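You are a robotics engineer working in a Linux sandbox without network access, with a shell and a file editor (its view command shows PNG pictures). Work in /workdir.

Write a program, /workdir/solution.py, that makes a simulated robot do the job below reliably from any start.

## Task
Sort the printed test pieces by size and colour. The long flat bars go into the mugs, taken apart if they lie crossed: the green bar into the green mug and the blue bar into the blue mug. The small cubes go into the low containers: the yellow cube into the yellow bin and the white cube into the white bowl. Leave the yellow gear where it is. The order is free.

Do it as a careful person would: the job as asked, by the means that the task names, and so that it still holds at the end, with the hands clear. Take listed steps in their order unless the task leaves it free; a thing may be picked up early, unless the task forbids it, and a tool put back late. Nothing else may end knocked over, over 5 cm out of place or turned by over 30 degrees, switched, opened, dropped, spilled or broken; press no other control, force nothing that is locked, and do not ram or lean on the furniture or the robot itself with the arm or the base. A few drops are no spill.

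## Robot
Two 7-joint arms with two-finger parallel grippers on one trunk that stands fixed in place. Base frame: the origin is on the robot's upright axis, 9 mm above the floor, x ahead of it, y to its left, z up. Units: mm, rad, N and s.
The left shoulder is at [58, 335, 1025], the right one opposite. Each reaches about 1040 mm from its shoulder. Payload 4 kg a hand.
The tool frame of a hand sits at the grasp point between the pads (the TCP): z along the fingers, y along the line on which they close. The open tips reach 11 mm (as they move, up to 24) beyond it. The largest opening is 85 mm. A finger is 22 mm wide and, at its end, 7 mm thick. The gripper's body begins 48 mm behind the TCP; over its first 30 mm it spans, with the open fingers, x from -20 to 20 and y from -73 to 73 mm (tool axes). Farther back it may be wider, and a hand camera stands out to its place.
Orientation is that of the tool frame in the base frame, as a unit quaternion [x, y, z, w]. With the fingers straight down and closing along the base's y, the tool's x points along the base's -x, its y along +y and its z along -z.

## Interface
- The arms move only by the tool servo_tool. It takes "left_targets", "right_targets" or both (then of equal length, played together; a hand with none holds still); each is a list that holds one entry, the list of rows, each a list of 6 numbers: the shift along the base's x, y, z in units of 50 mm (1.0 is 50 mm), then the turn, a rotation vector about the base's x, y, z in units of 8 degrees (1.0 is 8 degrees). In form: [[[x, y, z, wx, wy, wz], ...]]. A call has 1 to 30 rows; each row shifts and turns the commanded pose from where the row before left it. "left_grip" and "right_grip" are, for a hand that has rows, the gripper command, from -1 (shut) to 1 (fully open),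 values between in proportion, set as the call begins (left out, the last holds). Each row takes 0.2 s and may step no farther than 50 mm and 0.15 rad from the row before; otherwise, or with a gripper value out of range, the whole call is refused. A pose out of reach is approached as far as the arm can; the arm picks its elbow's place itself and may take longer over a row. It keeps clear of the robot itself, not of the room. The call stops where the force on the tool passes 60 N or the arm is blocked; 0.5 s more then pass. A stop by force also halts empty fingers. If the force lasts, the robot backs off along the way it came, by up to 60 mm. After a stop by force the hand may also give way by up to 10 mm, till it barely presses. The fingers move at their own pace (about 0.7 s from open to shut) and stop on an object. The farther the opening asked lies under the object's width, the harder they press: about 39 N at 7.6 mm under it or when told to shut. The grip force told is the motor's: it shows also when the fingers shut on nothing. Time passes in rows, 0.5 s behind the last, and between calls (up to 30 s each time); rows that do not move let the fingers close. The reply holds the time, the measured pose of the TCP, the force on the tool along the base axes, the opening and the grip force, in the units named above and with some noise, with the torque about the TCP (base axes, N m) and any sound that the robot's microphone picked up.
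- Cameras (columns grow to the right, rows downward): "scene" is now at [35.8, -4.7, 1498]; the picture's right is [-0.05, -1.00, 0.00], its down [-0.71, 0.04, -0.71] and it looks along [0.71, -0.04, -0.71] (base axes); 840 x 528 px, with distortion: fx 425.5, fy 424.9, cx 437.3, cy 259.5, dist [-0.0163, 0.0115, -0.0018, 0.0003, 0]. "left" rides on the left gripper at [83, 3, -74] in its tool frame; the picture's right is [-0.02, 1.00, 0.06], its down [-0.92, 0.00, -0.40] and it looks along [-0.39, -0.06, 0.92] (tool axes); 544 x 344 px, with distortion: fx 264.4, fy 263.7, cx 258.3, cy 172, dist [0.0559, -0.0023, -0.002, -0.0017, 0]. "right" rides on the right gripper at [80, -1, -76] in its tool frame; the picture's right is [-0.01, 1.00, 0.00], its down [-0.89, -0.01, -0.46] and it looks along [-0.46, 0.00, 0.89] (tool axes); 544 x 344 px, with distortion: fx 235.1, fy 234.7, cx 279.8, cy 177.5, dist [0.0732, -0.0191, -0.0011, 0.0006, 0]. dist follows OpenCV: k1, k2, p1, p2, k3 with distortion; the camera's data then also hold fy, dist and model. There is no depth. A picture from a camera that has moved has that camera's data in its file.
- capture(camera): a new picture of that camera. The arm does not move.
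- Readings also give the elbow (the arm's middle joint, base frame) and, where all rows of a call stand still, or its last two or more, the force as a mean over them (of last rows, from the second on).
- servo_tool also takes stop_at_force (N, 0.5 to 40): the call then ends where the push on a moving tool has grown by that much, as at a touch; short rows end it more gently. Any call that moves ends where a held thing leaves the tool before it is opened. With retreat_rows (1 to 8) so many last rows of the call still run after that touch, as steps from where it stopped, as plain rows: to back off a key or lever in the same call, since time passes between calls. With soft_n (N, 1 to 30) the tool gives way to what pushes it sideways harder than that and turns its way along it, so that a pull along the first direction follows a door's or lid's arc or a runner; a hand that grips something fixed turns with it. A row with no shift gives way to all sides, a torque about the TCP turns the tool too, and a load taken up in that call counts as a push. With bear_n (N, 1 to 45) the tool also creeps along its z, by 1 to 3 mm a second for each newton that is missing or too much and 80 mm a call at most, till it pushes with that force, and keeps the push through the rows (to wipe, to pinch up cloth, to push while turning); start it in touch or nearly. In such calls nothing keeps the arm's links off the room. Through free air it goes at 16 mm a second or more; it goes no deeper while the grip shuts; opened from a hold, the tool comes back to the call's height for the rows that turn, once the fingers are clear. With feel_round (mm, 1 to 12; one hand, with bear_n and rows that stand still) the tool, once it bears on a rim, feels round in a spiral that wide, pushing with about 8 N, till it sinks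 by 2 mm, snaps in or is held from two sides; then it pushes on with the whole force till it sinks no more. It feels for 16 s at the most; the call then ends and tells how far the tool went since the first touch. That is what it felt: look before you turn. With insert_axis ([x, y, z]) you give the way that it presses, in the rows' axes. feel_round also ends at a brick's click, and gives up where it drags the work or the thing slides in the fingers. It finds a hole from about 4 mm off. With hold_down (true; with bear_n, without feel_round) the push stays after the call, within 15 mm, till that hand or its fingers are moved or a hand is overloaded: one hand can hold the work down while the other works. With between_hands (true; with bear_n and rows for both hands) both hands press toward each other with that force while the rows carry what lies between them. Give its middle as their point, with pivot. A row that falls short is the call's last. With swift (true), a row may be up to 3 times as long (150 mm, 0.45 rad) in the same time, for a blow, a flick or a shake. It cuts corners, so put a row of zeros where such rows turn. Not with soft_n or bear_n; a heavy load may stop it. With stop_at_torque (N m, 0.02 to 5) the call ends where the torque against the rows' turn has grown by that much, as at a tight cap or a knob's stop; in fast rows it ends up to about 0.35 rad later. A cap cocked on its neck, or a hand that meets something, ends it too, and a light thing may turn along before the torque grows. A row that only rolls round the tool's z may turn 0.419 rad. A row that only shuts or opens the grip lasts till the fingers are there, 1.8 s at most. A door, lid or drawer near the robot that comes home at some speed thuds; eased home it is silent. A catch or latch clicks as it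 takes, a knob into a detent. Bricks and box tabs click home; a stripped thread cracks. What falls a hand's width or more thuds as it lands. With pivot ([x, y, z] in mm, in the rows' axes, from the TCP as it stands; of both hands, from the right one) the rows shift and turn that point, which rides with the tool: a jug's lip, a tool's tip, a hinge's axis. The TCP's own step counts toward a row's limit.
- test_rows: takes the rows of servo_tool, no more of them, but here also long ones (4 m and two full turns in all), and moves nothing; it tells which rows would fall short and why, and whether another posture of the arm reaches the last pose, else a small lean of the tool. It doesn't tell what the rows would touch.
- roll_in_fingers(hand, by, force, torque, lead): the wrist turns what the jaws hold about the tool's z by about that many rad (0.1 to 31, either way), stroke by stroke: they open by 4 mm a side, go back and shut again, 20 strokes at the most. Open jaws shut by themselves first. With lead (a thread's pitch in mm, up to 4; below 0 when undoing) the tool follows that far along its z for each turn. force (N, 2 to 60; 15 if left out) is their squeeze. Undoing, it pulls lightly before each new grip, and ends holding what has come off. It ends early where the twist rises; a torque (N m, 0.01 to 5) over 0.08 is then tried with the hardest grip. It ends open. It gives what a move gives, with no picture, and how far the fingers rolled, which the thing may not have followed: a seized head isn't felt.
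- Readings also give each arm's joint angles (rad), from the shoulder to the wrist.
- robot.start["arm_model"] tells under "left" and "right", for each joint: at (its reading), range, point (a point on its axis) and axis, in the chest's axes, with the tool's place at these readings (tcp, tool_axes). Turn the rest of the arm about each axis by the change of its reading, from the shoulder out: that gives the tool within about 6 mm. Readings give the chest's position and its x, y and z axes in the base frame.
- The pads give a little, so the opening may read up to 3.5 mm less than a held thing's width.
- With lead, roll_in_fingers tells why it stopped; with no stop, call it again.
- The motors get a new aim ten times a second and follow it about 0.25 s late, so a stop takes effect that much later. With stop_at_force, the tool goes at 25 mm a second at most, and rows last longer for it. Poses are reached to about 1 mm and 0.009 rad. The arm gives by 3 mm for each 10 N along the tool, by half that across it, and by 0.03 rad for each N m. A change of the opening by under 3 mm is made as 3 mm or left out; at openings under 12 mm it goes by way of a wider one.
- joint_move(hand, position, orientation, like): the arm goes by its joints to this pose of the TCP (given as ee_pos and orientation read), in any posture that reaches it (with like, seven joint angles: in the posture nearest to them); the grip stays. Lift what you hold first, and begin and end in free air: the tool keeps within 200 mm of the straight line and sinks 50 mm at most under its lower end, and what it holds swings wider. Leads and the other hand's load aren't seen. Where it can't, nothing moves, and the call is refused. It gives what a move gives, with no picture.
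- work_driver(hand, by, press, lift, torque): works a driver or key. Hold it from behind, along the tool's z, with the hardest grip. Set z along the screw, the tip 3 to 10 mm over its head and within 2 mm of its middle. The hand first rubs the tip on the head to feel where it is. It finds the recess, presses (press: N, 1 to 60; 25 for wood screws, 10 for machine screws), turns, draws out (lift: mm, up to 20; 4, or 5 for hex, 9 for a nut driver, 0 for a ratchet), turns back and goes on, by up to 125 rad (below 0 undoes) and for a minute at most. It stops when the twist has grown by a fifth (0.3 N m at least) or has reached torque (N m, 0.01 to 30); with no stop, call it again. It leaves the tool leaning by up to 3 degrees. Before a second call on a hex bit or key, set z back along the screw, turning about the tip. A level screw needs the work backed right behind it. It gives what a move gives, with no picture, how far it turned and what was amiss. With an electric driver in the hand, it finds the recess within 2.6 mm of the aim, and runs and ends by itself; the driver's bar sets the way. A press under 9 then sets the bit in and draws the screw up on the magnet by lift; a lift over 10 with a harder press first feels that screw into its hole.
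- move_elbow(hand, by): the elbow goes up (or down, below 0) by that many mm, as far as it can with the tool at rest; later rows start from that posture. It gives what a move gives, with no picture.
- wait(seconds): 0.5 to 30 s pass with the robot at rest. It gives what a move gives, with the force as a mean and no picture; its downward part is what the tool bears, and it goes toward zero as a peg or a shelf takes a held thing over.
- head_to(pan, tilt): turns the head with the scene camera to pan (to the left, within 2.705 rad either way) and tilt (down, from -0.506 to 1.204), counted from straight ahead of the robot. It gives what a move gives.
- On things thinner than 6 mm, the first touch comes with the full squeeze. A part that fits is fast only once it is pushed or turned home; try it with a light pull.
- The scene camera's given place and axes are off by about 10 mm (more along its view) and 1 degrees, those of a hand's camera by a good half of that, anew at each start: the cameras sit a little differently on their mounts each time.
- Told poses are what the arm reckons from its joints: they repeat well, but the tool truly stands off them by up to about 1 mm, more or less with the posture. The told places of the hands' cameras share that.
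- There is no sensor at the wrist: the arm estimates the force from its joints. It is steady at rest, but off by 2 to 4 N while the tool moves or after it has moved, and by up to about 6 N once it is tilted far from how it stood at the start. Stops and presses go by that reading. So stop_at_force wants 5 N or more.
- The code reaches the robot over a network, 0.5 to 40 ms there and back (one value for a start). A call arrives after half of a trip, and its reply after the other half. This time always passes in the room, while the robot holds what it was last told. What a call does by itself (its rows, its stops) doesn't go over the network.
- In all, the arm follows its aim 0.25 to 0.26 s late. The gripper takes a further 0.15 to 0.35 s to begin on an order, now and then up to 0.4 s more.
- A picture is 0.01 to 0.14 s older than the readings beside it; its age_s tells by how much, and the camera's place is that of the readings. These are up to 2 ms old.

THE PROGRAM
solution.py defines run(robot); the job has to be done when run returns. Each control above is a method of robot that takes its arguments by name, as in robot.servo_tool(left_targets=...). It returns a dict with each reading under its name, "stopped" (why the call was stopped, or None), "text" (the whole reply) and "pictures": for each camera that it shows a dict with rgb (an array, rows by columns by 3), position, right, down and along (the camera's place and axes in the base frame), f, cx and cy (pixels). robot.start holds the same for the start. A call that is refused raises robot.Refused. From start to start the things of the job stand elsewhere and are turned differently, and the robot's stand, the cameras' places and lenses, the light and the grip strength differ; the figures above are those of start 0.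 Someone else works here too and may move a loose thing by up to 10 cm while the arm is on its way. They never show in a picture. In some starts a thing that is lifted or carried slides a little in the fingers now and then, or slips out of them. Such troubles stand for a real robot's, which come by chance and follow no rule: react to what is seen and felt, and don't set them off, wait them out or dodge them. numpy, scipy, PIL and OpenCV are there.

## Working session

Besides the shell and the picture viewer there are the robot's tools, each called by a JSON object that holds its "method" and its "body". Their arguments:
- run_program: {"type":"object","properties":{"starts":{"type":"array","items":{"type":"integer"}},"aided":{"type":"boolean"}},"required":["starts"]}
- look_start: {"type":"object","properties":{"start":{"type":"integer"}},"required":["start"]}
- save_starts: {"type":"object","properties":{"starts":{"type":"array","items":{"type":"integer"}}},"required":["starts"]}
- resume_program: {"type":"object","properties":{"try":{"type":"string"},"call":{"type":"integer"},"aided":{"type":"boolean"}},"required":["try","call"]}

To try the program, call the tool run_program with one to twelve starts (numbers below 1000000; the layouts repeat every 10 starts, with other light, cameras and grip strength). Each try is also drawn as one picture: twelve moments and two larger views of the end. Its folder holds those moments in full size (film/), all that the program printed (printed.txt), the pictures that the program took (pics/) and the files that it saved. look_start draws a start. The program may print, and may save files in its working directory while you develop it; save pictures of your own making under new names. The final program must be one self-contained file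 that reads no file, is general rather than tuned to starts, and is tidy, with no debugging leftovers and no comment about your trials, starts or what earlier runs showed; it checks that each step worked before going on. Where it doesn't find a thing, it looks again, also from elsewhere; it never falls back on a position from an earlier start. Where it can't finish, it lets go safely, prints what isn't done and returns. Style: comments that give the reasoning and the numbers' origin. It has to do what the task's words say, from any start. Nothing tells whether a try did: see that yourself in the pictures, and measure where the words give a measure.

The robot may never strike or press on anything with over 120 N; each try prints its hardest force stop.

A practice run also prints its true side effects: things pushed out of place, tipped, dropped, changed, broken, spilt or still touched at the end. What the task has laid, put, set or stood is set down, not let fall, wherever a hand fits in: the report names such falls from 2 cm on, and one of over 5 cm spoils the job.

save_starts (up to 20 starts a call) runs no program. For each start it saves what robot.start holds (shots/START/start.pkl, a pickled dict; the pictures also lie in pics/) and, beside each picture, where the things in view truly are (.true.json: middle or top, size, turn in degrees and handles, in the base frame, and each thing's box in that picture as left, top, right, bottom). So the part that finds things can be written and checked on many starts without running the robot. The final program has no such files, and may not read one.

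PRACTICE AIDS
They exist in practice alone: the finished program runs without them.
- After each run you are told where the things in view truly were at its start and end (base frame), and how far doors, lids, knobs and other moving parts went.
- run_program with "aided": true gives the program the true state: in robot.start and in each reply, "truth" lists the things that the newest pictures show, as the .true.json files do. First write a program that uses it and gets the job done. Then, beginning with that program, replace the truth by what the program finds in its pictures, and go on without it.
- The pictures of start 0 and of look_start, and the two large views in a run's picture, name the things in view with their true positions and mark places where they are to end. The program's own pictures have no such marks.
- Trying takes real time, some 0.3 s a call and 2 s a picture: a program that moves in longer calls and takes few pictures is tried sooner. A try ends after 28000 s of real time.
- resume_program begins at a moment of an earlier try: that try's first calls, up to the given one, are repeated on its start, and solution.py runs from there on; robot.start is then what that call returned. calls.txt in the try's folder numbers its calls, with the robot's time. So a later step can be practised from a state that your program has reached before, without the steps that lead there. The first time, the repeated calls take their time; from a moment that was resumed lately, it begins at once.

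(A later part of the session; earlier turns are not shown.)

{"method": "run_program", "body": {"starts": [1000,1111,1222,1333,1444,1555,1666,1777,1888,1999]}}

```text
start 1000: the program ran to its end; ended at 289 s after 153 calls; force stops 0; side effects: none; picture: runs/014_start1000/film.png
truly, at the start (base frame, mm): test bar middle [667.0, 136.0, 747.0], turned -94.0 degrees; mug middle [828.0, 185.0, 789.0], turned 154.0 degrees; test bar middle [667.0, 136.0, 743.0], turned -44.0 degrees; mug middle [818.0, -22.0, 789.0], turned -3.0 degrees; test cube middle [665.0, 0.0, 751.0], turned -88.0 degrees; parts bin middle [825.0, -179.0, 779.0], turned 112.0 degrees; test cube middle [615.0, -41.0, 751.0], turned -171.0 degrees; rice bowl middle [652.0, -158.0, 769.0], turned -105.0 degrees
truly, at the end (base frame, mm): test bar middle [858.0, 175.0, 810.0], turned 169.0 degrees; mug middle [828.0, 185.0, 789.0], turned 154.0 degrees; test bar middle [812.0, -27.0, 810.0], turned -23.0 degrees; mug middle [818.0, -22.0, 789.0], turned -3.0 degrees; test cube middle [844.0, -189.0, 754.0], turned 143.0 degrees; parts bin middle [825.0, -179.0, 779.0], turned 112.0 degrees; test cube middle [654.0, -157.0, 755.0], turned 107.0 degrees; rice bowl middle [652.0, -158.0, 769.0], turned -105.0 degrees
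truly, parts that move: mailer box lid turns from 0 (shut) to 150 (open) degrees: 110.5 at the start, 110.5 to 110.5 on the way, 110.5 at the end
The yellow cube is in the yellow bin.
The white cube is in the white bowl.
The green bar is in the green mug.
The blue bar is in the blue mug.

start 1111: the program ran to its end; ended at 286 s after 157 calls; force stops 0; side effects: none; picture: runs/014_start1111/film.png
truly, at the start (base frame, mm): test bar middle [631.0, 202.0, 758.0], turned -94.0 degrees; mug middle [805.0, 251.0, 799.0], turned -34.0 degrees; test bar middle [631.0, 202.0, 754.0], turned -44.0 degrees; mug middle [834.0, 65.0, 799.0], turned 115.0 degrees; test cube middle [737.0, 36.0, 762.0], turned -180.0 degrees; parts bin middle [844.0, -99.0, 787.0], turned -30.0 degrees; test cube middle [676.0, 28.0, 762.0], turned -175.0 degrees; rice bowl middle [604.0, -155.0, 779.0], turned 38.0 degrees; printed gear middle [593.0, 385.0, 761.0], turned -94.0 degrees
truly, at the end (base frame, mm): test bar middle [804.0, 260.0, 821.0], turned 2.0 degrees; mug middle [805.0, 251.0, 799.0], turned -34.0 degrees; test bar middle [855.0, 44.0, 821.0], turned -23.0 degrees; mug middle [834.0, 65.0, 799.0], turned 115.0 degrees; test cube middle [872.0, -93.0, 765.0], turned -174.0 degrees; parts bin middle [843.0, -99.0, 787.0], turned -30.0 degrees; test cube middle [604.0, -155.0, 766.0], turned -161.0 degrees; rice bowl middle [604.0, -155.0, 779.0], turned 38.0 degrees; printed gear middle [593.0, 385.0, 761.0], turned -94.0 degrees
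truly, parts that move: mailer box lid turns from 0 (shut) to 150 (open) degrees: 109.6 at the start, 109.6 to 118 on the way, 118 at the end
The yellow cube is in the yellow bin.
The white cube is in the white bowl.
The green bar is in the green mug.
The blue bar is in the blue mug.

start 1222: the program ran to its end; ended at 285 s after 154 calls; force stops 0; side effects: none; picture: runs/014_start1222/film.png
truly, at the start (base frame, mm): test bar middle [707.0, 104.0, 764.0], turned -93.0 degrees; mug middle [851.0, 122.0, 806.0], turned -177.0 degrees; test bar middle [707.0, 104.0, 760.0], turned -43.0 degrees; mug middle [876.0, -7.0, 806.0], turned 160.0 degrees; test cube middle [746.0, 28.0, 768.0], turned 162.0 degrees; parts bin middle [893.0, -157.0, 796.0], turned 61.0 degrees; test cube middle [538.0, -202.0, 768.0], turned 151.0 degrees; rice bowl middle [671.0, -125.0, 784.0], turned 98.0 degrees
truly, at the end (base frame, mm): test bar middle [882.0, 119.0, 827.0], turned 170.0 degrees; mug middle [851.0, 122.0, 806.0], turned -177.0 degrees; test bar middle [905.0, -20.0, 827.0], turned -24.0 degrees; mug middle [876.0, -7.0, 806.0], turned 160.0 degrees; test cube middle [931.0, -143.0, 771.0], turned 159.0 degrees; parts bin middle [893.0, -157.0, 796.0], turned 61.0 degrees; test cube middle [671.0, -125.0, 772.0], turned 109.0 degrees; rice bowl middle [671.0, -125.0, 784.0], turned 98.0 degrees
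truly, parts that move: mailer box lid turns from 0 (shut) to 150 (open) degrees: 110.4 at the start, 110.4 to 110.4 on the way, 110.4 at the end; near end flap turns from 0 (shut) to 170 (open) degrees: 100 at the start, 100 to 100 on the way, 100 at the end
The yellow cube is in the yellow bin.
The white cube is in the white bowl.
The green bar is in the green mug.
The blue bar is in the blue mug.

start 1333: the program ran to its end; ended at 294 s after 154 calls; force stops 0; side effects: none; picture: runs/014_start1333/film.png
truly, at the start (base frame, mm): test bar middle [658.0, 211.0, 748.0], turned -84.0 degrees; mug middle [807.0, 300.0, 789.0], turned -150.0 degrees; test bar middle [658.0, 211.0, 744.0], turned -34.0 degrees; mug middle [849.0, 102.0, 789.0], turned 82.0 degrees; test cube middle [680.0, 100.0, 752.0], turned 16.0 degrees; parts bin middle [853.0, -65.0, 779.0], turned 88.0 degrees; test cube middle [523.0, 180.0, 752.0], turned 13.0 degrees; rice bowl middle [605.0, -42.0, 769.0], turned -155.0 degrees; printed gear middle [588.0, 384.0, 752.0], turned -84.0 degrees; boxed spool middle [741.0, 473.0, 845.0], turned -76.0 degrees
truly, at the end (base frame, mm): test bar middle [837.0, 311.0, 811.0], turned 15.0 degrees; mug middle [807.0, 300.0, 789.0], turned -150.0 degrees; test bar middle [860.0, 80.0, 811.0], turned -15.0 degrees; mug middle [849.0, 102.0, 789.0], turned 82.0 degrees; test cube middle [863.0, -83.0, 755.0], turned 46.0 degrees; parts bin middle [853.0, -65.0, 779.0], turned 88.0 degrees; test cube middle [605.0, -43.0, 756.0], turned -34.0 degrees; rice bowl middle [605.0, -42.0, 769.0], turned -155.0 degrees; printed gear middle [588.0, 384.0, 752.0], turned -84.0 degrees
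truly, parts that move: mailer box lid turns from 0 (shut) to 150 (open) degrees: 110.3 at the start, 110.3 to 118 on the way, 118 at the end
The yellow cube is in the yellow bin.
The white cube is in the white bowl.
The green bar is in the green mug.
The blue bar is in the blue mug.

start 1444: the program ran to its end; ended at 321 s after 173 calls; force stops 0; side effects: none; picture: runs/014_start1444/film.png
truly, at the start (base frame, mm): test bar middle [669.0, 66.0, 756.0], turned -96.0 degrees; mug middle [937.0, 73.0, 797.0], turned -110.0 degrees; test bar middle [669.0, 66.0, 752.0], turned -46.0 degrees; mug middle [919.0, -88.0, 797.0], turned 98.0 degrees; test cube middle [584.0, 2.0, 760.0], turned -130.0 degrees; parts bin middle [910.0, -237.0, 785.0], turned 165.0 degrees; test cube middle [790.0, -49.0, 760.0], turned 27.0 degrees; rice bowl middle [772.0, -162.0, 777.0], turned 80.0 degrees; printed gear middle [640.0, 251.0, 759.0], turned -96.0 degrees
truly, at the end (base frame, mm): test bar middle [956.0, 90.0, 819.0], turned 3.0 degrees; mug middle [937.0, 73.0, 797.0], turned -110.0 degrees; test bar middle [933.0, -112.0, 819.0], turned -26.0 degrees; mug middle [919.0, -88.0, 797.0], turned 98.0 degrees; test cube middle [945.0, -224.0, 762.0], turned -170.0 degrees; parts bin middle [910.0, -237.0, 785.0], turned 165.0 degrees; test cube middle [773.0, -164.0, 764.0], turned 14.0 degrees; rice bowl middle [772.0, -162.0, 777.0], turned 80.0 degrees
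truly, parts that move: mailer box lid turns from 0 (shut) to 150 (open) degrees: 109.8 at the start, 109.8 to 109.8 on the way, 109.8 at the end
Setback with the yellow cube: the yellow cube is no longer seen where it was.
The yellow cube is in the yellow bin.
The white cube is in the white bowl.
The green bar is in the green mug.
The blue bar is in the blue mug.

start 1555: the program ran to its end; ended at 355 s after 192 calls; force stops 0; side effects: none; picture: runs/014_start1555/film.png
truly, at the start (base frame, mm): test bar middle [735.0, 103.0, 748.0], turned -96.0 degrees; mug middle [944.0, 116.0, 790.0], turned -67.0 degrees; test bar middle [735.0, 103.0, 744.0], turned -46.0 degrees; mug middle [855.0, -32.0, 790.0], turned 176.0 degrees; test cube middle [558.0, -26.0, 752.0], turned 170.0 degrees; parts bin middle [885.0, -217.0, 779.0], turned -173.0 degrees; test cube middle [614.0, 23.0, 752.0], turned 10.0 degrees; rice bowl middle [683.0, -185.0, 769.0], turned 159.0 degrees; printed gear middle [703.0, 287.0, 751.0], turned -96.0 degrees
truly, at the end (base frame, mm): test bar middle [951.0, 132.0, 811.0], turned 180.0 degrees; mug middle [944.0, 116.0, 790.0], turned -67.0 degrees; test bar middle [885.0, -40.0, 811.0], turned -24.0 degrees; mug middle [855.0, -32.0, 790.0], turned 176.0 degrees; parts bin middle [885.0, -217.0, 779.0], turned -173.0 degrees; test cube middle [683.0, -186.0, 756.0], turned 14.0 degrees; rice bowl middle [683.0, -185.0, 769.0], turned 159.0 degrees
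truly, parts that move: mailer box lid turns from 0 (shut) to 150 (open) degrees: 110.5 at the start, 110.5 to 118 on the way, 118 at the end
Setback with the white cube: the white cube is no longer seen where it was.
Setback with the blue bar: it slipped out of the fingers.
The yellow cube is in the yellow bin.
The white cube is in the white bowl.
The green bar is in the green mug.
The blue bar is in the blue mug.

start 1666: the program ran to its end; ended at 373 s after 201 calls; force stops 0; side effects: none; picture: runs/014_start1666/film.png
truly, at the start (base frame, mm): test bar middle [660.0, 27.0, 761.0], turned -95.0 degrees; mug middle [879.0, 15.0, 803.0], turned 171.0 degrees; test bar middle [660.0, 27.0, 757.0], turned -45.0 degrees; mug middle [878.0, -105.0, 803.0], turned 162.0 degrees; test cube middle [780.0, -66.0, 765.0], turned 8.0 degrees; parts bin middle [765.0, -236.0, 791.0], turned -169.0 degrees; test cube middle [558.0, -14.0, 765.0], turned 47.0 degrees; rice bowl middle [613.0, -220.0, 781.0], turned 69.0 degrees; printed gear middle [625.0, 211.0, 764.0], turned -95.0 degrees
truly, at the end (base frame, mm): test bar middle [909.0, 7.0, 824.0], turned 156.0 degrees; mug middle [879.0, 15.0, 803.0], turned 171.0 degrees; test bar middle [909.0, -116.0, 825.0], turned 148.0 degrees; mug middle [878.0, -105.0, 803.0], turned 162.0 degrees; test cube middle [765.0, -235.0, 768.0], turned 56.0 degrees; parts bin middle [766.0, -236.0, 791.0], turned -169.0 degrees; test cube middle [613.0, -220.0, 769.0], turned -7.0 degrees; rice bowl middle [613.0, -220.0, 781.0], turned 69.0 degrees
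truly, parts that move: mailer box lid turns from 0 (shut) to 150 (open) degrees: 109.9 at the start, 109.9 to 109.9 on the way, 109.9 at the end; near end flap turns from 0 (shut) to 170 (open) degrees: 100 at the start, 100 to 100 on the way, 100 at the end
Setback with the green bar: it slipped out of the fingers.
Setback with the blue bar: the blue bar is no longer seen where it was.
The yellow cube is in the yellow bin.
The white cube is in the white bowl.
The green bar is in the green mug.
The blue bar is in the blue mug.

start 1777: the program ran to its end; ended at 302 s after 161 calls; force stops 0; side effects: none; picture: runs/014_start1777/film.png
truly, at the start (base frame, mm): test bar middle [661.0, 175.0, 749.0], turned -89.0 degrees; mug middle [772.0, 179.0, 791.0], turned -84.0 degrees; test bar middle [661.0, 175.0, 745.0], turned -39.0 degrees; mug middle [909.0, 55.0, 791.0], turned 49.0 degrees; test cube middle [585.0, -6.0, 753.0], turned 145.0 degrees; parts bin middle [806.0, -114.0, 779.0], turned -72.0 degrees; test cube middle [588.0, -52.0, 753.0], turned -110.0 degrees; rice bowl middle [644.0, -136.0, 770.0], turned -5.0 degrees; printed gear middle [609.0, 354.0, 752.0], turned -89.0 degrees; boxed spool middle [770.0, 408.0, 847.0], turned -74.0 degrees; boxed spool middle [770.0, 408.0, 778.0], turned -76.0 degrees
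truly, at the end (base frame, mm): test bar middle [783.0, 201.0, 812.0], turned 16.0 degrees; mug middle [772.0, 179.0, 791.0], turned -84.0 degrees; test bar middle [910.0, 40.0, 812.0], turned 167.0 degrees; mug middle [909.0, 55.0, 791.0], turned 49.0 degrees; test cube middle [834.0, -133.0, 756.0], turned 53.0 degrees; parts bin middle [807.0, -114.0, 779.0], turned -72.0 degrees; test cube middle [644.0, -135.0, 757.0], turned -71.0 degrees; rice bowl middle [644.0, -136.0, 770.0], turned -5.0 degrees; printed gear middle [609.0, 354.0, 752.0], turned -89.0 degrees
truly, parts that move: mailer box lid turns from 0 (shut) to 150 (open) degrees: 118 at the start, 109.6 to 118 on the way, 118 at the end
The yellow cube is in the yellow bin.
The white cube is in the white bowl.
The green bar is in the green mug.
The blue bar is in the blue mug.

start 1888: the program ran to its end; ended at 402 s after 232 calls; force stops 0; side effects: none; picture: runs/014_start1888/film.png
truly, at the start (base frame, mm): test bar middle [584.0, -39.0, 751.0], turned -97.0 degrees; mug middle [793.0, -26.0, 792.0], turned 52.0 degrees; test bar middle [584.0, -39.0, 747.0], turned -47.0 degrees; mug middle [728.0, -201.0, 792.0], turned -2.0 degrees; test cube middle [671.0, -101.0, 755.0], turned -177.0 degrees; parts bin middle [716.0, -313.0, 779.0], turned -100.0 degrees; test cube middle [492.0, -98.0, 755.0], turned 179.0 degrees; rice bowl middle [544.0, -284.0, 771.0], turned 112.0 degrees; printed gear middle [555.0, 146.0, 754.0], turned -97.0 degrees; boxed spool middle [716.0, 252.0, 848.0], turned -113.0 degrees; boxed spool middle [716.0, 252.0, 779.0], turned -115.0 degrees
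truly, at the end (base frame, mm): test bar middle [795.0, -34.0, 814.0], turned -161.0 degrees; mug middle [793.0, -26.0, 792.0], turned 52.0 degrees; test bar middle [722.0, -208.0, 814.0], turned -40.0 degrees; mug middle [728.0, -201.0, 792.0], turned -2.0 degrees; test cube middle [717.0, -313.0, 757.0], turned -118.0 degrees; parts bin middle [716.0, -313.0, 779.0], turned -100.0 degrees; test cube middle [544.0, -283.0, 759.0], turned -174.0 degrees; rice bowl middle [544.0, -284.0, 771.0], turned 112.0 degrees
Setback with the yellow cube: the yellow cube is no longer seen where it was.
Setback with the green bar: it slipped out of the fingers.
Setback with the green bar: it slipped out of the fingers.
The yellow cube is in the yellow bin.
The white cube is in the white bowl.
The green bar is in the green mug.
The blue bar is in the blue mug.

start 1999: the program ran to its end; ended at 329 s after 177 calls; force stops 0; side effects: none; picture: runs/014_start1999/film.png
truly, at the start (base frame, mm): test bar middle [699.0, 68.0, 763.0], turned -91.0 degrees; mug middle [911.0, 126.0, 805.0], turned -75.0 degrees; test bar middle [699.0, 68.0, 759.0], turned -41.0 degrees; mug middle [893.0, -61.0, 805.0], turned -174.0 degrees; test cube middle [618.0, -205.0, 767.0], turned 163.0 degrees; parts bin middle [836.0, -234.0, 793.0], turned -43.0 degrees; test cube middle [562.0, 39.0, 767.0], turned 118.0 degrees; rice bowl middle [565.0, -93.0, 783.0], turned 93.0 degrees
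truly, at the end (base frame, mm): test bar middle [920.0, 141.0, 826.0], turned 168.0 degrees; mug middle [911.0, 126.0, 805.0], turned -75.0 degrees; test bar middle [924.0, -64.0, 826.0], turned -27.0 degrees; mug middle [893.0, -61.0, 805.0], turned -174.0 degrees; test cube middle [871.0, -235.0, 770.0], turned 80.0 degrees; parts bin middle [836.0, -234.0, 793.0], turned -43.0 degrees; test cube middle [566.0, -95.0, 771.0], turned 50.0 degrees; rice bowl middle [565.0, -93.0, 783.0], turned 93.0 degrees
truly, parts that move: mailer box lid turns from 0 (shut) to 150 (open) degrees: 109.6 at the start, 109.6 to 109.6 on the way, 109.6 at the end
Setback with the blue bar: the blue bar is no longer seen where it was.
The yellow cube is in the yellow bin.
The white cube is in the white bowl.
The green bar is in the green mug.
The blue bar is in the blue mug.
```

```bash
cd /workdir && ls runs/014_start1555/pics | grep png | tail -12; ls runs/014_start1555/film; python - <<'E'
import cv2,glob,numpy as np
P=sorted(glob.glob('/workdir/runs/014_start1555/pics/*.png'))
h=[p for p in P if 'scene' not in p][-8:]
im=[cv2.imread(p) for p in h[::2]]
cv2.imwrite('/workdir/tmp/o.png',np.vstack([np.hstack(im[:2]),np.hstack(im[2:])]))
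rows=[]
for d in sorted(glob.glob('/workdir/runs/014_*')):
    S=sorted(glob.glob(d+'/pics/*scene.png')); S=[s for s in S if '/000_' not in s]
    rows.append(np.hstack([cv2.imread(s)[150:370,190:590] for s in (S[0],S[-1])]))
cv2.imwrite('/workdir/tmp/o2.png',np.hstack([np.vstack(rows[:5]),np.vstack(rows[5:])]))
E
```

```text
192_left.png
202_left.png
204_left.png
206_scene.png
208_left.png
210_left.png
213_scene.png
215_right.png
217_right.png
219_scene.png
221_left.png
223_left.png
00_0s.png
01_20s.png
02_45s.png
03_64s.png
04_86s.png
05_109s.png
06_139s.png
07_171s.png
08_221s.png
09_248s.png
10_302s.png
11_355s.png
```

View /workdir/tmp/o.png

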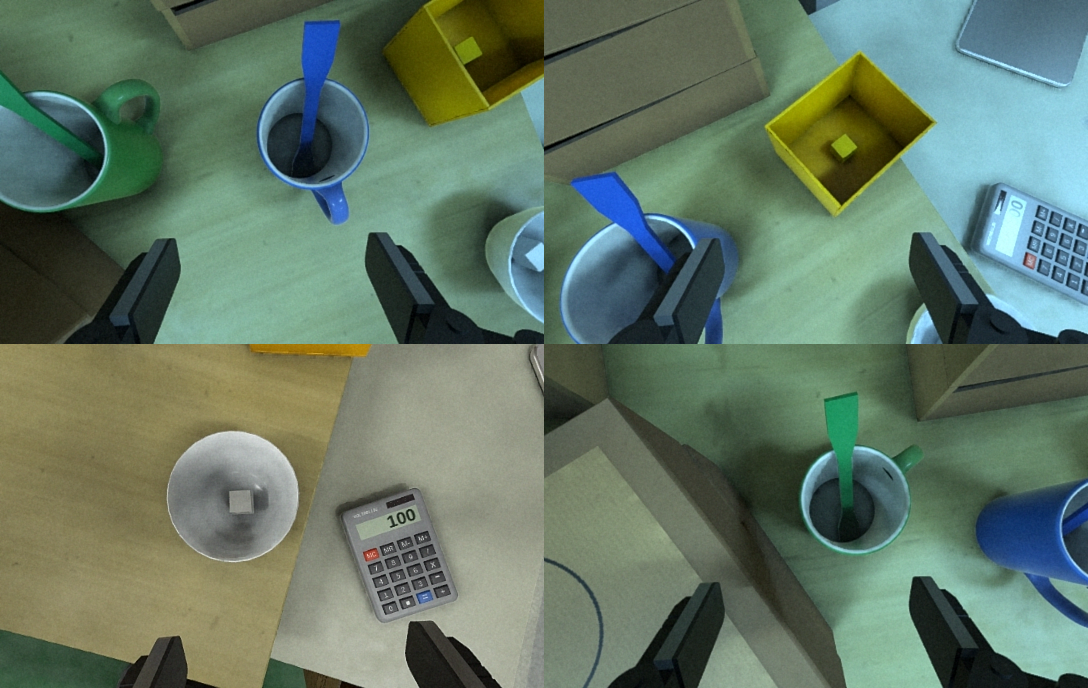

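View /workdir/tmp/o2.png

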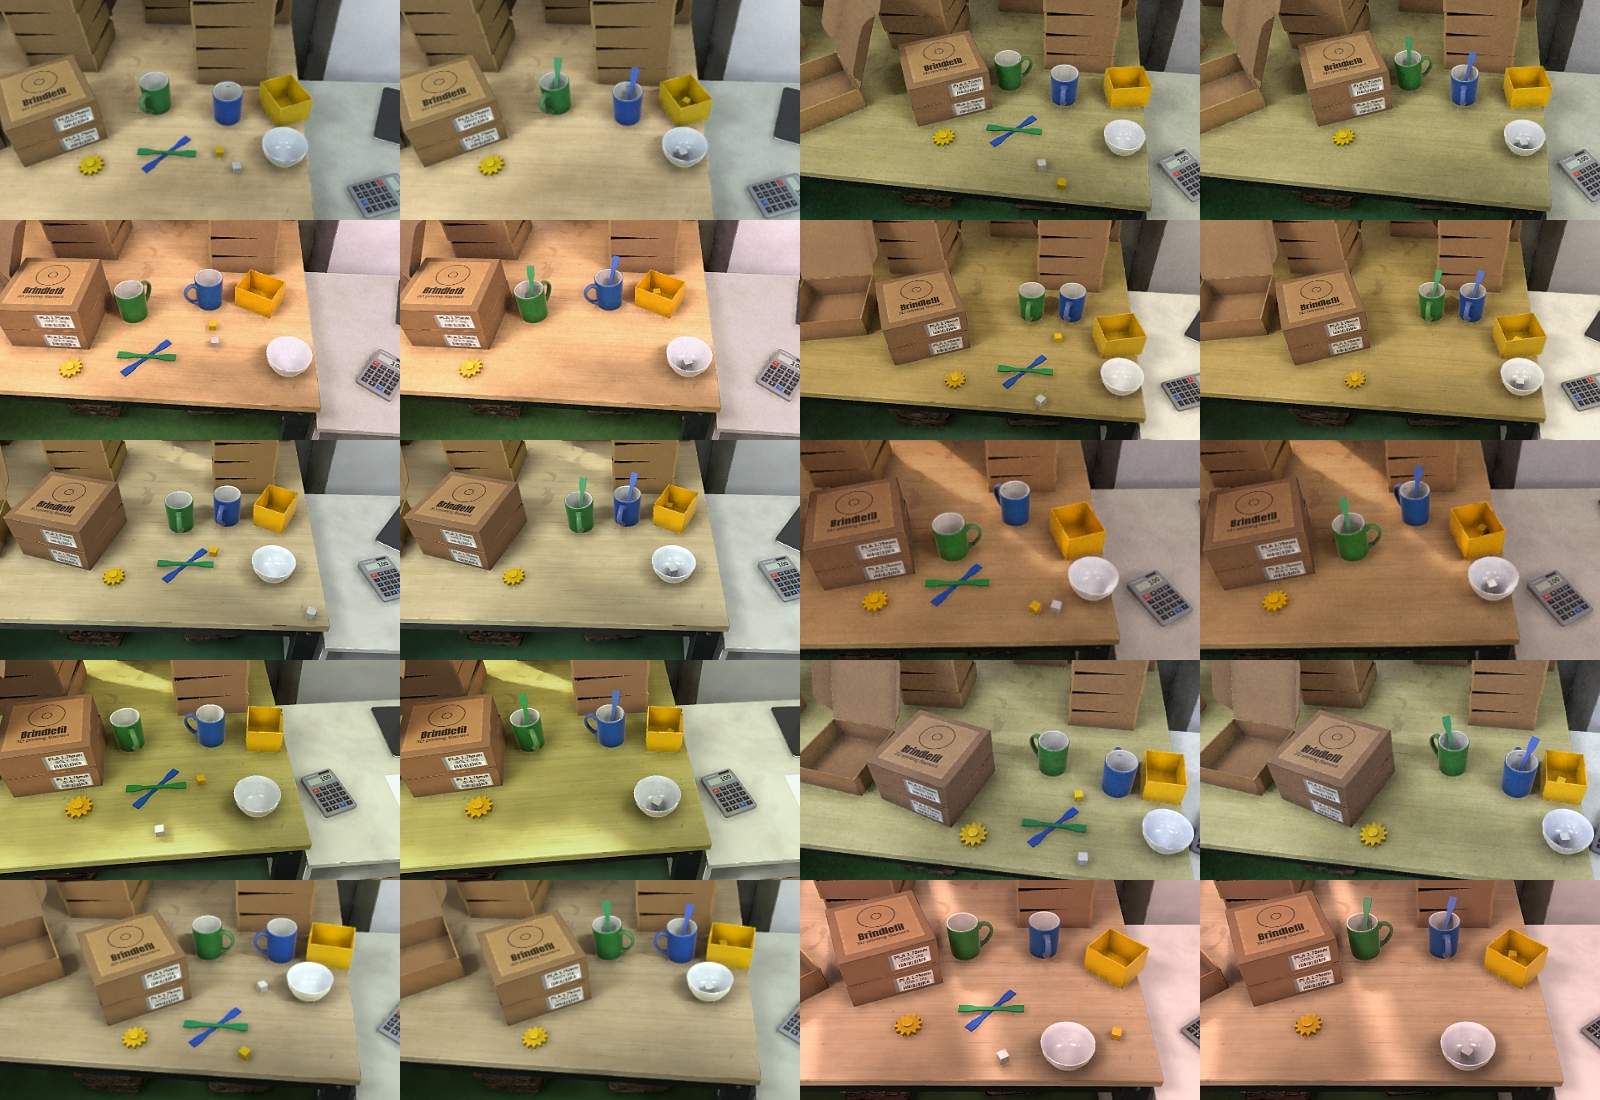

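{"method": "run_program", "body": {"starts": [20130,31241,42352,53463,64574,75685,86796,97807,108918,219029]}}

```text
start 20130: the program ran to its end; ended at 387 s after 219 calls; force stops 0; side effects: none; picture: runs/015_start20130/film.png
truly, at the start (base frame, mm): test bar middle [667.0, 136.0, 747.0], turned -94.0 degrees; mug middle [828.0, 185.0, 789.0], turned 154.0 degrees; test bar middle [667.0, 136.0, 743.0], turned -44.0 degrees; mug middle [818.0, -22.0, 789.0], turned -3.0 degrees; test cube middle [665.0, 0.0, 751.0], turned -88.0 degrees; parts bin middle [825.0, -179.0, 779.0], turned 112.0 degrees; test cube middle [615.0, -41.0, 751.0], turned -171.0 degrees; rice bowl middle [652.0, -158.0, 769.0], turned -105.0 degrees; printed gear middle [628.0, 318.0, 751.0], turned -94.0 degrees
truly, at the end (base frame, mm): test bar middle [858.0, 174.0, 810.0], turned 166.0 degrees; mug middle [828.0, 185.0, 789.0], turned 154.0 degrees; test bar middle [813.0, -26.0, 810.0], turned -25.0 degrees; mug middle [818.0, -22.0, 789.0], turned -3.0 degrees; test cube middle [847.0, -191.0, 754.0], turned 138.0 degrees; parts bin middle [825.0, -179.0, 779.0], turned 112.0 degrees; test cube middle [651.0, -157.0, 755.0], turned 107.0 degrees; rice bowl middle [652.0, -158.0, 769.0], turned -105.0 degrees
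truly, parts that move: mailer box lid turns from 0 (shut) to 150 (open) degrees: 110.5 at the start, 110.5 to 110.5 on the way, 110.5 at the end
Setback with the yellow cube: the yellow cube is no longer seen where it was.
Setback with the blue bar: it slipped out of the fingers.
Setback with the blue bar: it slipped out of the fingers.
The yellow cube is in the yellow bin.
The white cube is in the white bowl.
The green bar is in the green mug.
The blue bar is in the blue mug.

start 31241: the program ran to its end; ended at 269 s after 157 calls; force stops 0; side effects: none; picture: runs/015_start31241/film.png
truly, at the start (base frame, mm): test bar middle [631.0, 202.0, 758.0], turned -94.0 degrees; mug middle [805.0, 251.0, 799.0], turned -34.0 degrees; test bar middle [631.0, 202.0, 754.0], turned -44.0 degrees; mug middle [834.0, 65.0, 799.0], turned 115.0 degrees; test cube middle [737.0, 36.0, 762.0], turned -180.0 degrees; parts bin middle [844.0, -99.0, 787.0], turned -30.0 degrees; test cube middle [676.0, 28.0, 762.0], turned -175.0 degrees; rice bowl middle [604.0, -155.0, 779.0], turned 38.0 degrees
truly, at the end (base frame, mm): test bar middle [804.0, 263.0, 821.0], turned 5.0 degrees; mug middle [805.0, 251.0, 799.0], turned -34.0 degrees; test bar middle [855.0, 45.0, 821.0], turned -22.0 degrees; mug middle [834.0, 65.0, 799.0], turned 115.0 degrees; test cube middle [872.0, -92.0, 765.0], turned -175.0 degrees; parts bin middle [844.0, -99.0, 787.0], turned -30.0 degrees; test cube middle [604.0, -155.0, 766.0], turned -162.0 degrees; rice bowl middle [604.0, -155.0, 779.0], turned 38.0 degrees; printed gear middle [593.0, 385.0, 761.0], turned -94.0 degrees
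truly, parts that move: mailer box lid turns from 0 (shut) to 150 (open) degrees: 109.6 at the start, 109.6 to 118 on the way, 118 at the end
The yellow cube is in the yellow bin.
The white cube is in the white bowl.
The green bar is in the green mug.
The blue bar is in the blue mug.

start 42352: the program ran to its end; ended at 283 s after 153 calls; force stops 0; side effects: none; picture: runs/015_start42352/film.png
truly, at the start (base frame, mm): test bar middle [707.0, 104.0, 764.0], turned -93.0 degrees; mug middle [851.0, 122.0, 806.0], turned -177.0 degrees; test bar middle [707.0, 104.0, 760.0], turned -43.0 degrees; mug middle [876.0, -7.0, 806.0], turned 160.0 degrees; test cube middle [746.0, 28.0, 768.0], turned 162.0 degrees; parts bin middle [893.0, -157.0, 796.0], turned 61.0 degrees; test cube middle [538.0, -202.0, 768.0], turned 151.0 degrees; rice bowl middle [671.0, -125.0, 784.0], turned 98.0 degrees
truly, at the end (base frame, mm): test bar middle [882.0, 118.0, 827.0], turned 168.0 degrees; mug middle [851.0, 122.0, 806.0], turned -177.0 degrees; test bar middle [906.0, -17.0, 827.0], turned -23.0 degrees; mug middle [876.0, -7.0, 806.0], turned 160.0 degrees; test cube middle [924.0, -141.0, 771.0], turned 121.0 degrees; parts bin middle [893.0, -157.0, 796.0], turned 61.0 degrees; test cube middle [669.0, -123.0, 772.0], turned 109.0 degrees; rice bowl middle [671.0, -125.0, 784.0], turned 98.0 degrees
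truly, parts that move: mailer box lid turns from 0 (shut) to 150 (open) degrees: 110.4 at the start, 110.4 to 110.4 on the way, 110.4 at the end; near end flap turns from 0 (shut) to 170 (open) degrees: 100 at the start, 100 to 100 on the way, 100 at the end
The yellow cube is in the yellow bin.
The white cube is in the white bowl.
The green bar is in the green mug.
The blue bar is in the blue mug.

start 53463: the program ran to its end; ended at 325 s after 182 calls; force stops 0; side effects: none; picture: runs/015_start53463/film.png
truly, at the start (base frame, mm): test bar middle [658.0, 211.0, 748.0], turned -84.0 degrees; mug middle [807.0, 300.0, 789.0], turned -150.0 degrees; test bar middle [658.0, 211.0, 744.0], turned -34.0 degrees; mug middle [849.0, 102.0, 789.0], turned 82.0 degrees; test cube middle [680.0, 100.0, 752.0], turned 16.0 degrees; parts bin middle [853.0, -65.0, 779.0], turned 88.0 degrees; test cube middle [523.0, 180.0, 752.0], turned 13.0 degrees; rice bowl middle [605.0, -42.0, 769.0], turned -155.0 degrees
truly, at the end (base frame, mm): test bar middle [832.0, 319.0, 811.0], turned 40.0 degrees; mug middle [807.0, 300.0, 789.0], turned -150.0 degrees; test bar middle [861.0, 81.0, 811.0], turned -19.0 degrees; mug middle [849.0, 102.0, 789.0], turned 82.0 degrees; test cube middle [877.0, -77.0, 755.0], turned 169.0 degrees; parts bin middle [853.0, -65.0, 779.0], turned 88.0 degrees; test cube middle [605.0, -41.0, 756.0], turned -29.0 degrees; rice bowl middle [605.0, -42.0, 769.0], turned -155.0 degrees; printed gear middle [588.0, 384.0, 752.0], turned -84.0 degrees
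truly, parts that move: mailer box lid turns from 0 (shut) to 150 (open) degrees: 110.3 at the start, 110.3 to 118 on the way, 118 at the end
Setback with the white cube: the white cube is no longer seen where it was.
The yellow cube is in the yellow bin.
The white cube is in the white bowl.
The green bar is in the green mug.
The blue bar is in the blue mug.

start 64574: the program ran to its end; ended at 299 s after 156 calls; force stops 0; side effects: none; picture: runs/015_start64574/film.png
truly, at the start (base frame, mm): test bar middle [669.0, 66.0, 756.0], turned -96.0 degrees; mug middle [937.0, 73.0, 797.0], turned -110.0 degrees; test bar middle [669.0, 66.0, 752.0], turned -46.0 degrees; mug middle [919.0, -88.0, 797.0], turned 98.0 degrees; test cube middle [584.0, 2.0, 760.0], turned -130.0 degrees; parts bin middle [910.0, -237.0, 785.0], turned 165.0 degrees; test cube middle [790.0, -49.0, 760.0], turned 27.0 degrees; rice bowl middle [772.0, -162.0, 777.0], turned 80.0 degrees
truly, at the end (base frame, mm): test bar middle [955.0, 96.0, 819.0], turned -151.0 degrees; mug middle [937.0, 73.0, 797.0], turned -110.0 degrees; test bar middle [933.0, -111.0, 819.0], turned -21.0 degrees; mug middle [919.0, -88.0, 797.0], turned 98.0 degrees; parts bin middle [910.0, -237.0, 785.0], turned 165.0 degrees; test cube middle [771.0, -163.0, 764.0], turned 14.0 degrees; rice bowl middle [772.0, -162.0, 777.0], turned 80.0 degrees
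truly, parts that move: mailer box lid turns from 0 (shut) to 150 (open) degrees: 109.8 at the start, 109.8 to 109.8 on the way, 109.8 at the end
The yellow cube is in the yellow bin.
The white cube is in the white bowl.
The green bar is in the green mug.
The blue bar is in the blue mug.

start 75685: the program ran to its end; ended at 296 s after 153 calls; force stops 0; side effects: none; picture: runs/015_start75685/film.png
truly, at the start (base frame, mm): test bar middle [735.0, 102.0, 748.0], turned -96.0 degrees; mug middle [944.0, 116.0, 790.0], turned -67.0 degrees; test bar middle [735.0, 102.0, 744.0], turned -46.0 degrees; mug middle [855.0, -32.0, 790.0], turned 176.0 degrees; test cube middle [558.0, -26.0, 752.0], turned 170.0 degrees; parts bin middle [885.0, -217.0, 779.0], turned -173.0 degrees; test cube middle [614.0, 23.0, 752.0], turned 10.0 degrees; rice bowl middle [683.0, -185.0, 769.0], turned 159.0 degrees
truly, at the end (base frame, mm): test bar middle [950.0, 136.0, 811.0], turned -161.0 degrees; mug middle [944.0, 116.0, 790.0], turned -67.0 degrees; test bar middle [885.0, -40.0, 811.0], turned -23.0 degrees; mug middle [855.0, -32.0, 790.0], turned 176.0 degrees; test cube middle [914.0, -229.0, 755.0], turned 79.0 degrees; parts bin middle [885.0, -217.0, 779.0], turned -173.0 degrees; test cube middle [684.0, -183.0, 756.0], turned 14.0 degrees; rice bowl middle [683.0, -185.0, 769.0], turned 159.0 degrees
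truly, parts that move: mailer box lid turns from 0 (shut) to 150 (open) degrees: 110.5 at the start, 110.5 to 118 on the way, 118 at the end
The yellow cube is in the yellow bin.
The white cube is in the white bowl.
The green bar is in the green mug.
The blue bar is in the blue mug.

start 86796: the program ran to its end; ended at 355 s after 180 calls; force stops 0; side effects: none; picture: runs/015_start86796/film.png
truly, at the start (base frame, mm): test bar middle [660.0, 27.0, 761.0], turned -95.0 degrees; mug middle [879.0, 15.0, 803.0], turned 171.0 degrees; test bar middle [660.0, 27.0, 757.0], turned -45.0 degrees; mug middle [878.0, -105.0, 803.0], turned 162.0 degrees; test cube middle [780.0, -66.0, 765.0], turned 8.0 degrees; parts bin middle [765.0, -236.0, 791.0], turned -169.0 degrees; test cube middle [558.0, -14.0, 765.0], turned 47.0 degrees; rice bowl middle [613.0, -220.0, 781.0], turned 69.0 degrees; printed gear middle [625.0, 211.0, 764.0], turned -95.0 degrees
truly, at the end (base frame, mm): test bar middle [909.0, 7.0, 824.0], turned -21.0 degrees; mug middle [879.0, 15.0, 803.0], turned 171.0 degrees; test bar middle [908.0, -116.0, 825.0], turned -29.0 degrees; mug middle [878.0, -105.0, 803.0], turned 162.0 degrees; test cube middle [766.0, -236.0, 768.0], turned 50.0 degrees; parts bin middle [766.0, -236.0, 791.0], turned -169.0 degrees; test cube middle [614.0, -220.0, 769.0], turned 12.0 degrees; rice bowl middle [613.0, -220.0, 781.0], turned 69.0 degrees
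truly, parts that move: near end flap turns from 0 (shut) to 170 (open) degrees: 100 at the start, 100 to 100 on the way, 100 at the end; mailer box lid turns from 0 (shut) to 150 (open) degrees: 109.9 at the start, 109.9 to 109.9 on the way, 109.9 at the end
Setback with the blue bar: the fingers did not close on it as planned.
The yellow cube is in the yellow bin.
The white cube is in the white bowl.
The green bar is in the green mug.
The blue bar is in the blue mug.

start 97807: the program ran to its end; ended at 341 s after 181 calls; force stops 0; side effects: none; picture: runs/015_start97807/film.png
truly, at the start (base frame, mm): test bar middle [661.0, 175.0, 749.0], turned -89.0 degrees; mug middle [772.0, 178.0, 791.0], turned -84.0 degrees; test bar middle [661.0, 175.0, 745.0], turned -39.0 degrees; mug middle [909.0, 55.0, 791.0], turned 49.0 degrees; test cube middle [585.0, -6.0, 753.0], turned 145.0 degrees; parts bin middle [806.0, -114.0, 779.0], turned -72.0 degrees; test cube middle [588.0, -52.0, 753.0], turned -110.0 degrees; rice bowl middle [644.0, -136.0, 770.0], turned -5.0 degrees
truly, at the end (base frame, mm): test bar middle [783.0, 193.0, 812.0], turned -7.0 degrees; mug middle [772.0, 178.0, 791.0], turned -84.0 degrees; test bar middle [910.0, 36.0, 812.0], turned 163.0 degrees; mug middle [909.0, 55.0, 791.0], turned 49.0 degrees; test cube middle [828.0, -127.0, 756.0], turned 59.0 degrees; parts bin middle [806.0, -114.0, 779.0], turned -72.0 degrees; test cube middle [646.0, -135.0, 757.0], turned -71.0 degrees; rice bowl middle [644.0, -136.0, 770.0], turned -5.0 degrees; printed gear middle [609.0, 354.0, 752.0], turned -89.0 degrees
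truly, parts that move: mailer box lid turns from 0 (shut) to 150 (open) degrees: 118 at the start, 109.6 to 118 on the way, 118 at the end
Setback with the yellow cube: the yellow cube is no longer seen where it was.
The yellow cube is in the yellow bin.
The white cube is in the white bowl.
The green bar is in the green mug.
The blue bar is in the blue mug.

start 108918: the program ran to its end; ended at 290 s after 164 calls; force stops 0; side effects: none; picture: runs/015_start108918/film.png
truly, at the start (base frame, mm): test bar middle [584.0, -39.0, 751.0], turned -97.0 degrees; mug middle [793.0, -26.0, 792.0], turned 52.0 degrees; test bar middle [584.0, -39.0, 747.0], turned -47.0 degrees; mug middle [728.0, -201.0, 792.0], turned -2.0 degrees; test cube middle [671.0, -101.0, 755.0], turned -177.0 degrees; parts bin middle [716.0, -313.0, 779.0], turned -100.0 degrees; test cube middle [492.0, -98.0, 755.0], turned 179.0 degrees; rice bowl middle [544.0, -284.0, 771.0], turned 112.0 degrees; printed gear middle [555.0, 146.0, 754.0], turned -97.0 degrees; boxed spool middle [716.0, 252.0, 848.0], turned -113.0 degrees; boxed spool middle [716.0, 252.0, 779.0], turned -115.0 degrees
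truly, at the end (base frame, mm): test bar middle [796.0, -39.0, 814.0], turned -170.0 degrees; mug middle [793.0, -26.0, 792.0], turned 52.0 degrees; test bar middle [723.0, -196.0, 814.0], turned -172.0 degrees; mug middle [728.0, -201.0, 792.0], turned -2.0 degrees; test cube middle [717.0, -314.0, 757.0], turned 164.0 degrees; parts bin middle [716.0, -313.0, 779.0], turned -100.0 degrees; test cube middle [544.0, -284.0, 759.0], turned -174.0 degrees; rice bowl middle [544.0, -284.0, 771.0], turned 112.0 degrees
The yellow cube is in the yellow bin.
The white cube is in the white bowl.
The green bar is in the green mug.
The blue bar is in the blue mug.

start 219029: the program ran to its end; ended at 299 s after 158 calls; force stops 0; side effects: none; picture: runs/015_start219029/film.png
truly, at the start (base frame, mm): test bar middle [699.0, 68.0, 763.0], turned -91.0 degrees; mug middle [911.0, 126.0, 805.0], turned -75.0 degrees; test bar middle [699.0, 68.0, 759.0], turned -41.0 degrees; mug middle [893.0, -61.0, 805.0], turned -174.0 degrees; test cube middle [618.0, -205.0, 767.0], turned 163.0 degrees; parts bin middle [836.0, -234.0, 793.0], turned -43.0 degrees; test cube middle [562.0, 39.0, 767.0], turned 118.0 degrees; rice bowl middle [565.0, -93.0, 783.0], turned 93.0 degrees; printed gear middle [652.0, 249.0, 766.0], turned -91.0 degrees
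truly, at the end (base frame, mm): test bar middle [920.0, 141.0, 826.0], turned 169.0 degrees; mug middle [911.0, 126.0, 805.0], turned -75.0 degrees; test bar middle [924.0, -65.0, 826.0], turned -28.0 degrees; mug middle [893.0, -61.0, 805.0], turned -174.0 degrees; parts bin middle [836.0, -234.0, 793.0], turned -43.0 degrees; test cube middle [567.0, -94.0, 771.0], turned 50.0 degrees; rice bowl middle [565.0, -93.0, 783.0], turned 93.0 degrees
truly, parts that move: mailer box lid turns from 0 (shut) to 150 (open) degrees: 109.6 at the start, 109.6 to 109.6 on the way, 109.6 at the end
The yellow cube is in the yellow bin.
The white cube is in the white bowl.
The green bar is in the green mug.
The blue bar is in the blue mug.
```

```bash
cd /workdir && md5sum solution.py runs/015_start20130/solution.py && grep -n "grip" runs/015_start86796/calls.txt | tail -9 | cut -c1-110; python - <<'E'
import cv2,glob,numpy as np
im=[]
for s in (64574,219029):
    P=sorted(glob.glob(f'/workdir/runs/015_start{s}/pics/*.png'))
    im.append(cv2.resize(cv2.imread([p for p in P if 'scene' not in p][-6]),(320,200)))
im+= [np.zeros_like(im[0])]*3
rows=[np.hstack(im)]
for d in ('015_start86796','015_start20130','014_start1555','014_start1666','014_start1888'):
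    S=sorted(glob.glob(f'/workdir/runs/{d}/pics/*scene.png'))[-7:-2]
    rows.append(np.hstack([cv2.imread(s)[160:360,270:590] for s in S]))
cv2.imwrite('/workdir/tmp/o.png',np.vstack(rows))
E
```

```text
1d44261527e65dbed9be0a5ead276922  solution.py
1d44261527e65dbed9be0a5ead276922  runs/015_start20130/solution.py
```

View /workdir/tmp/o.png

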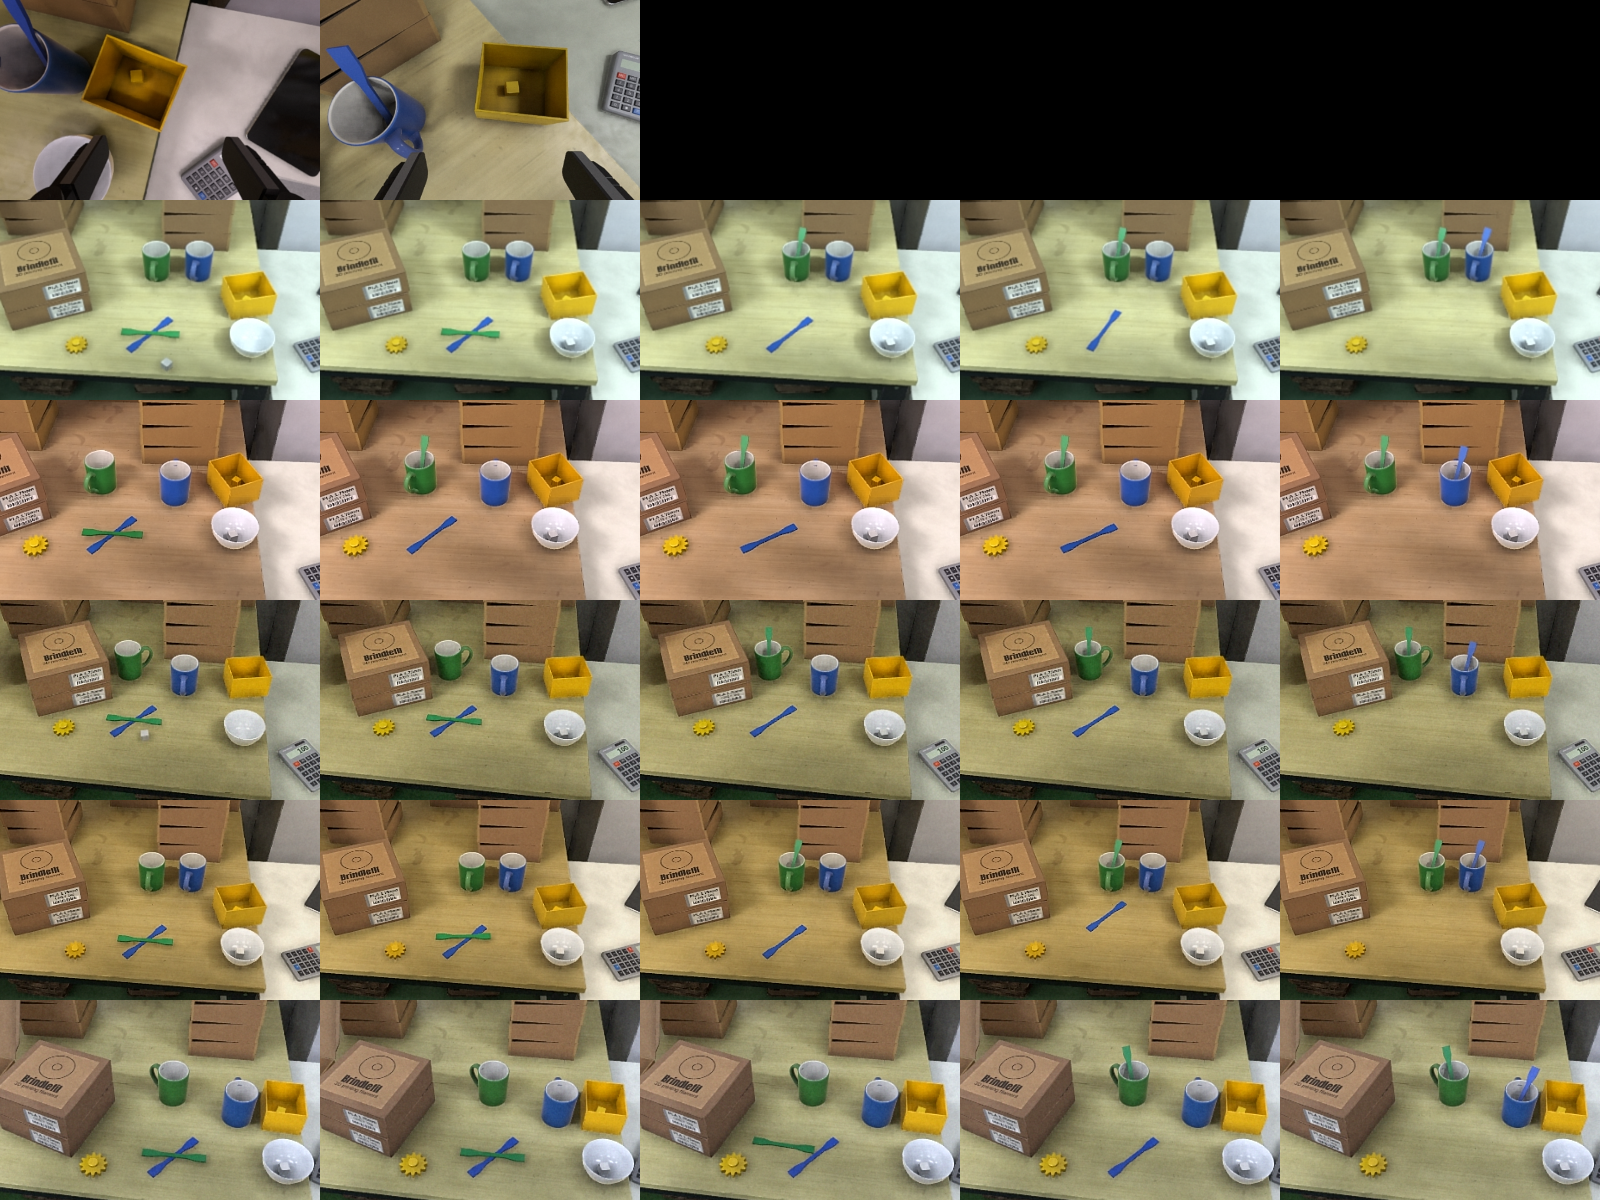

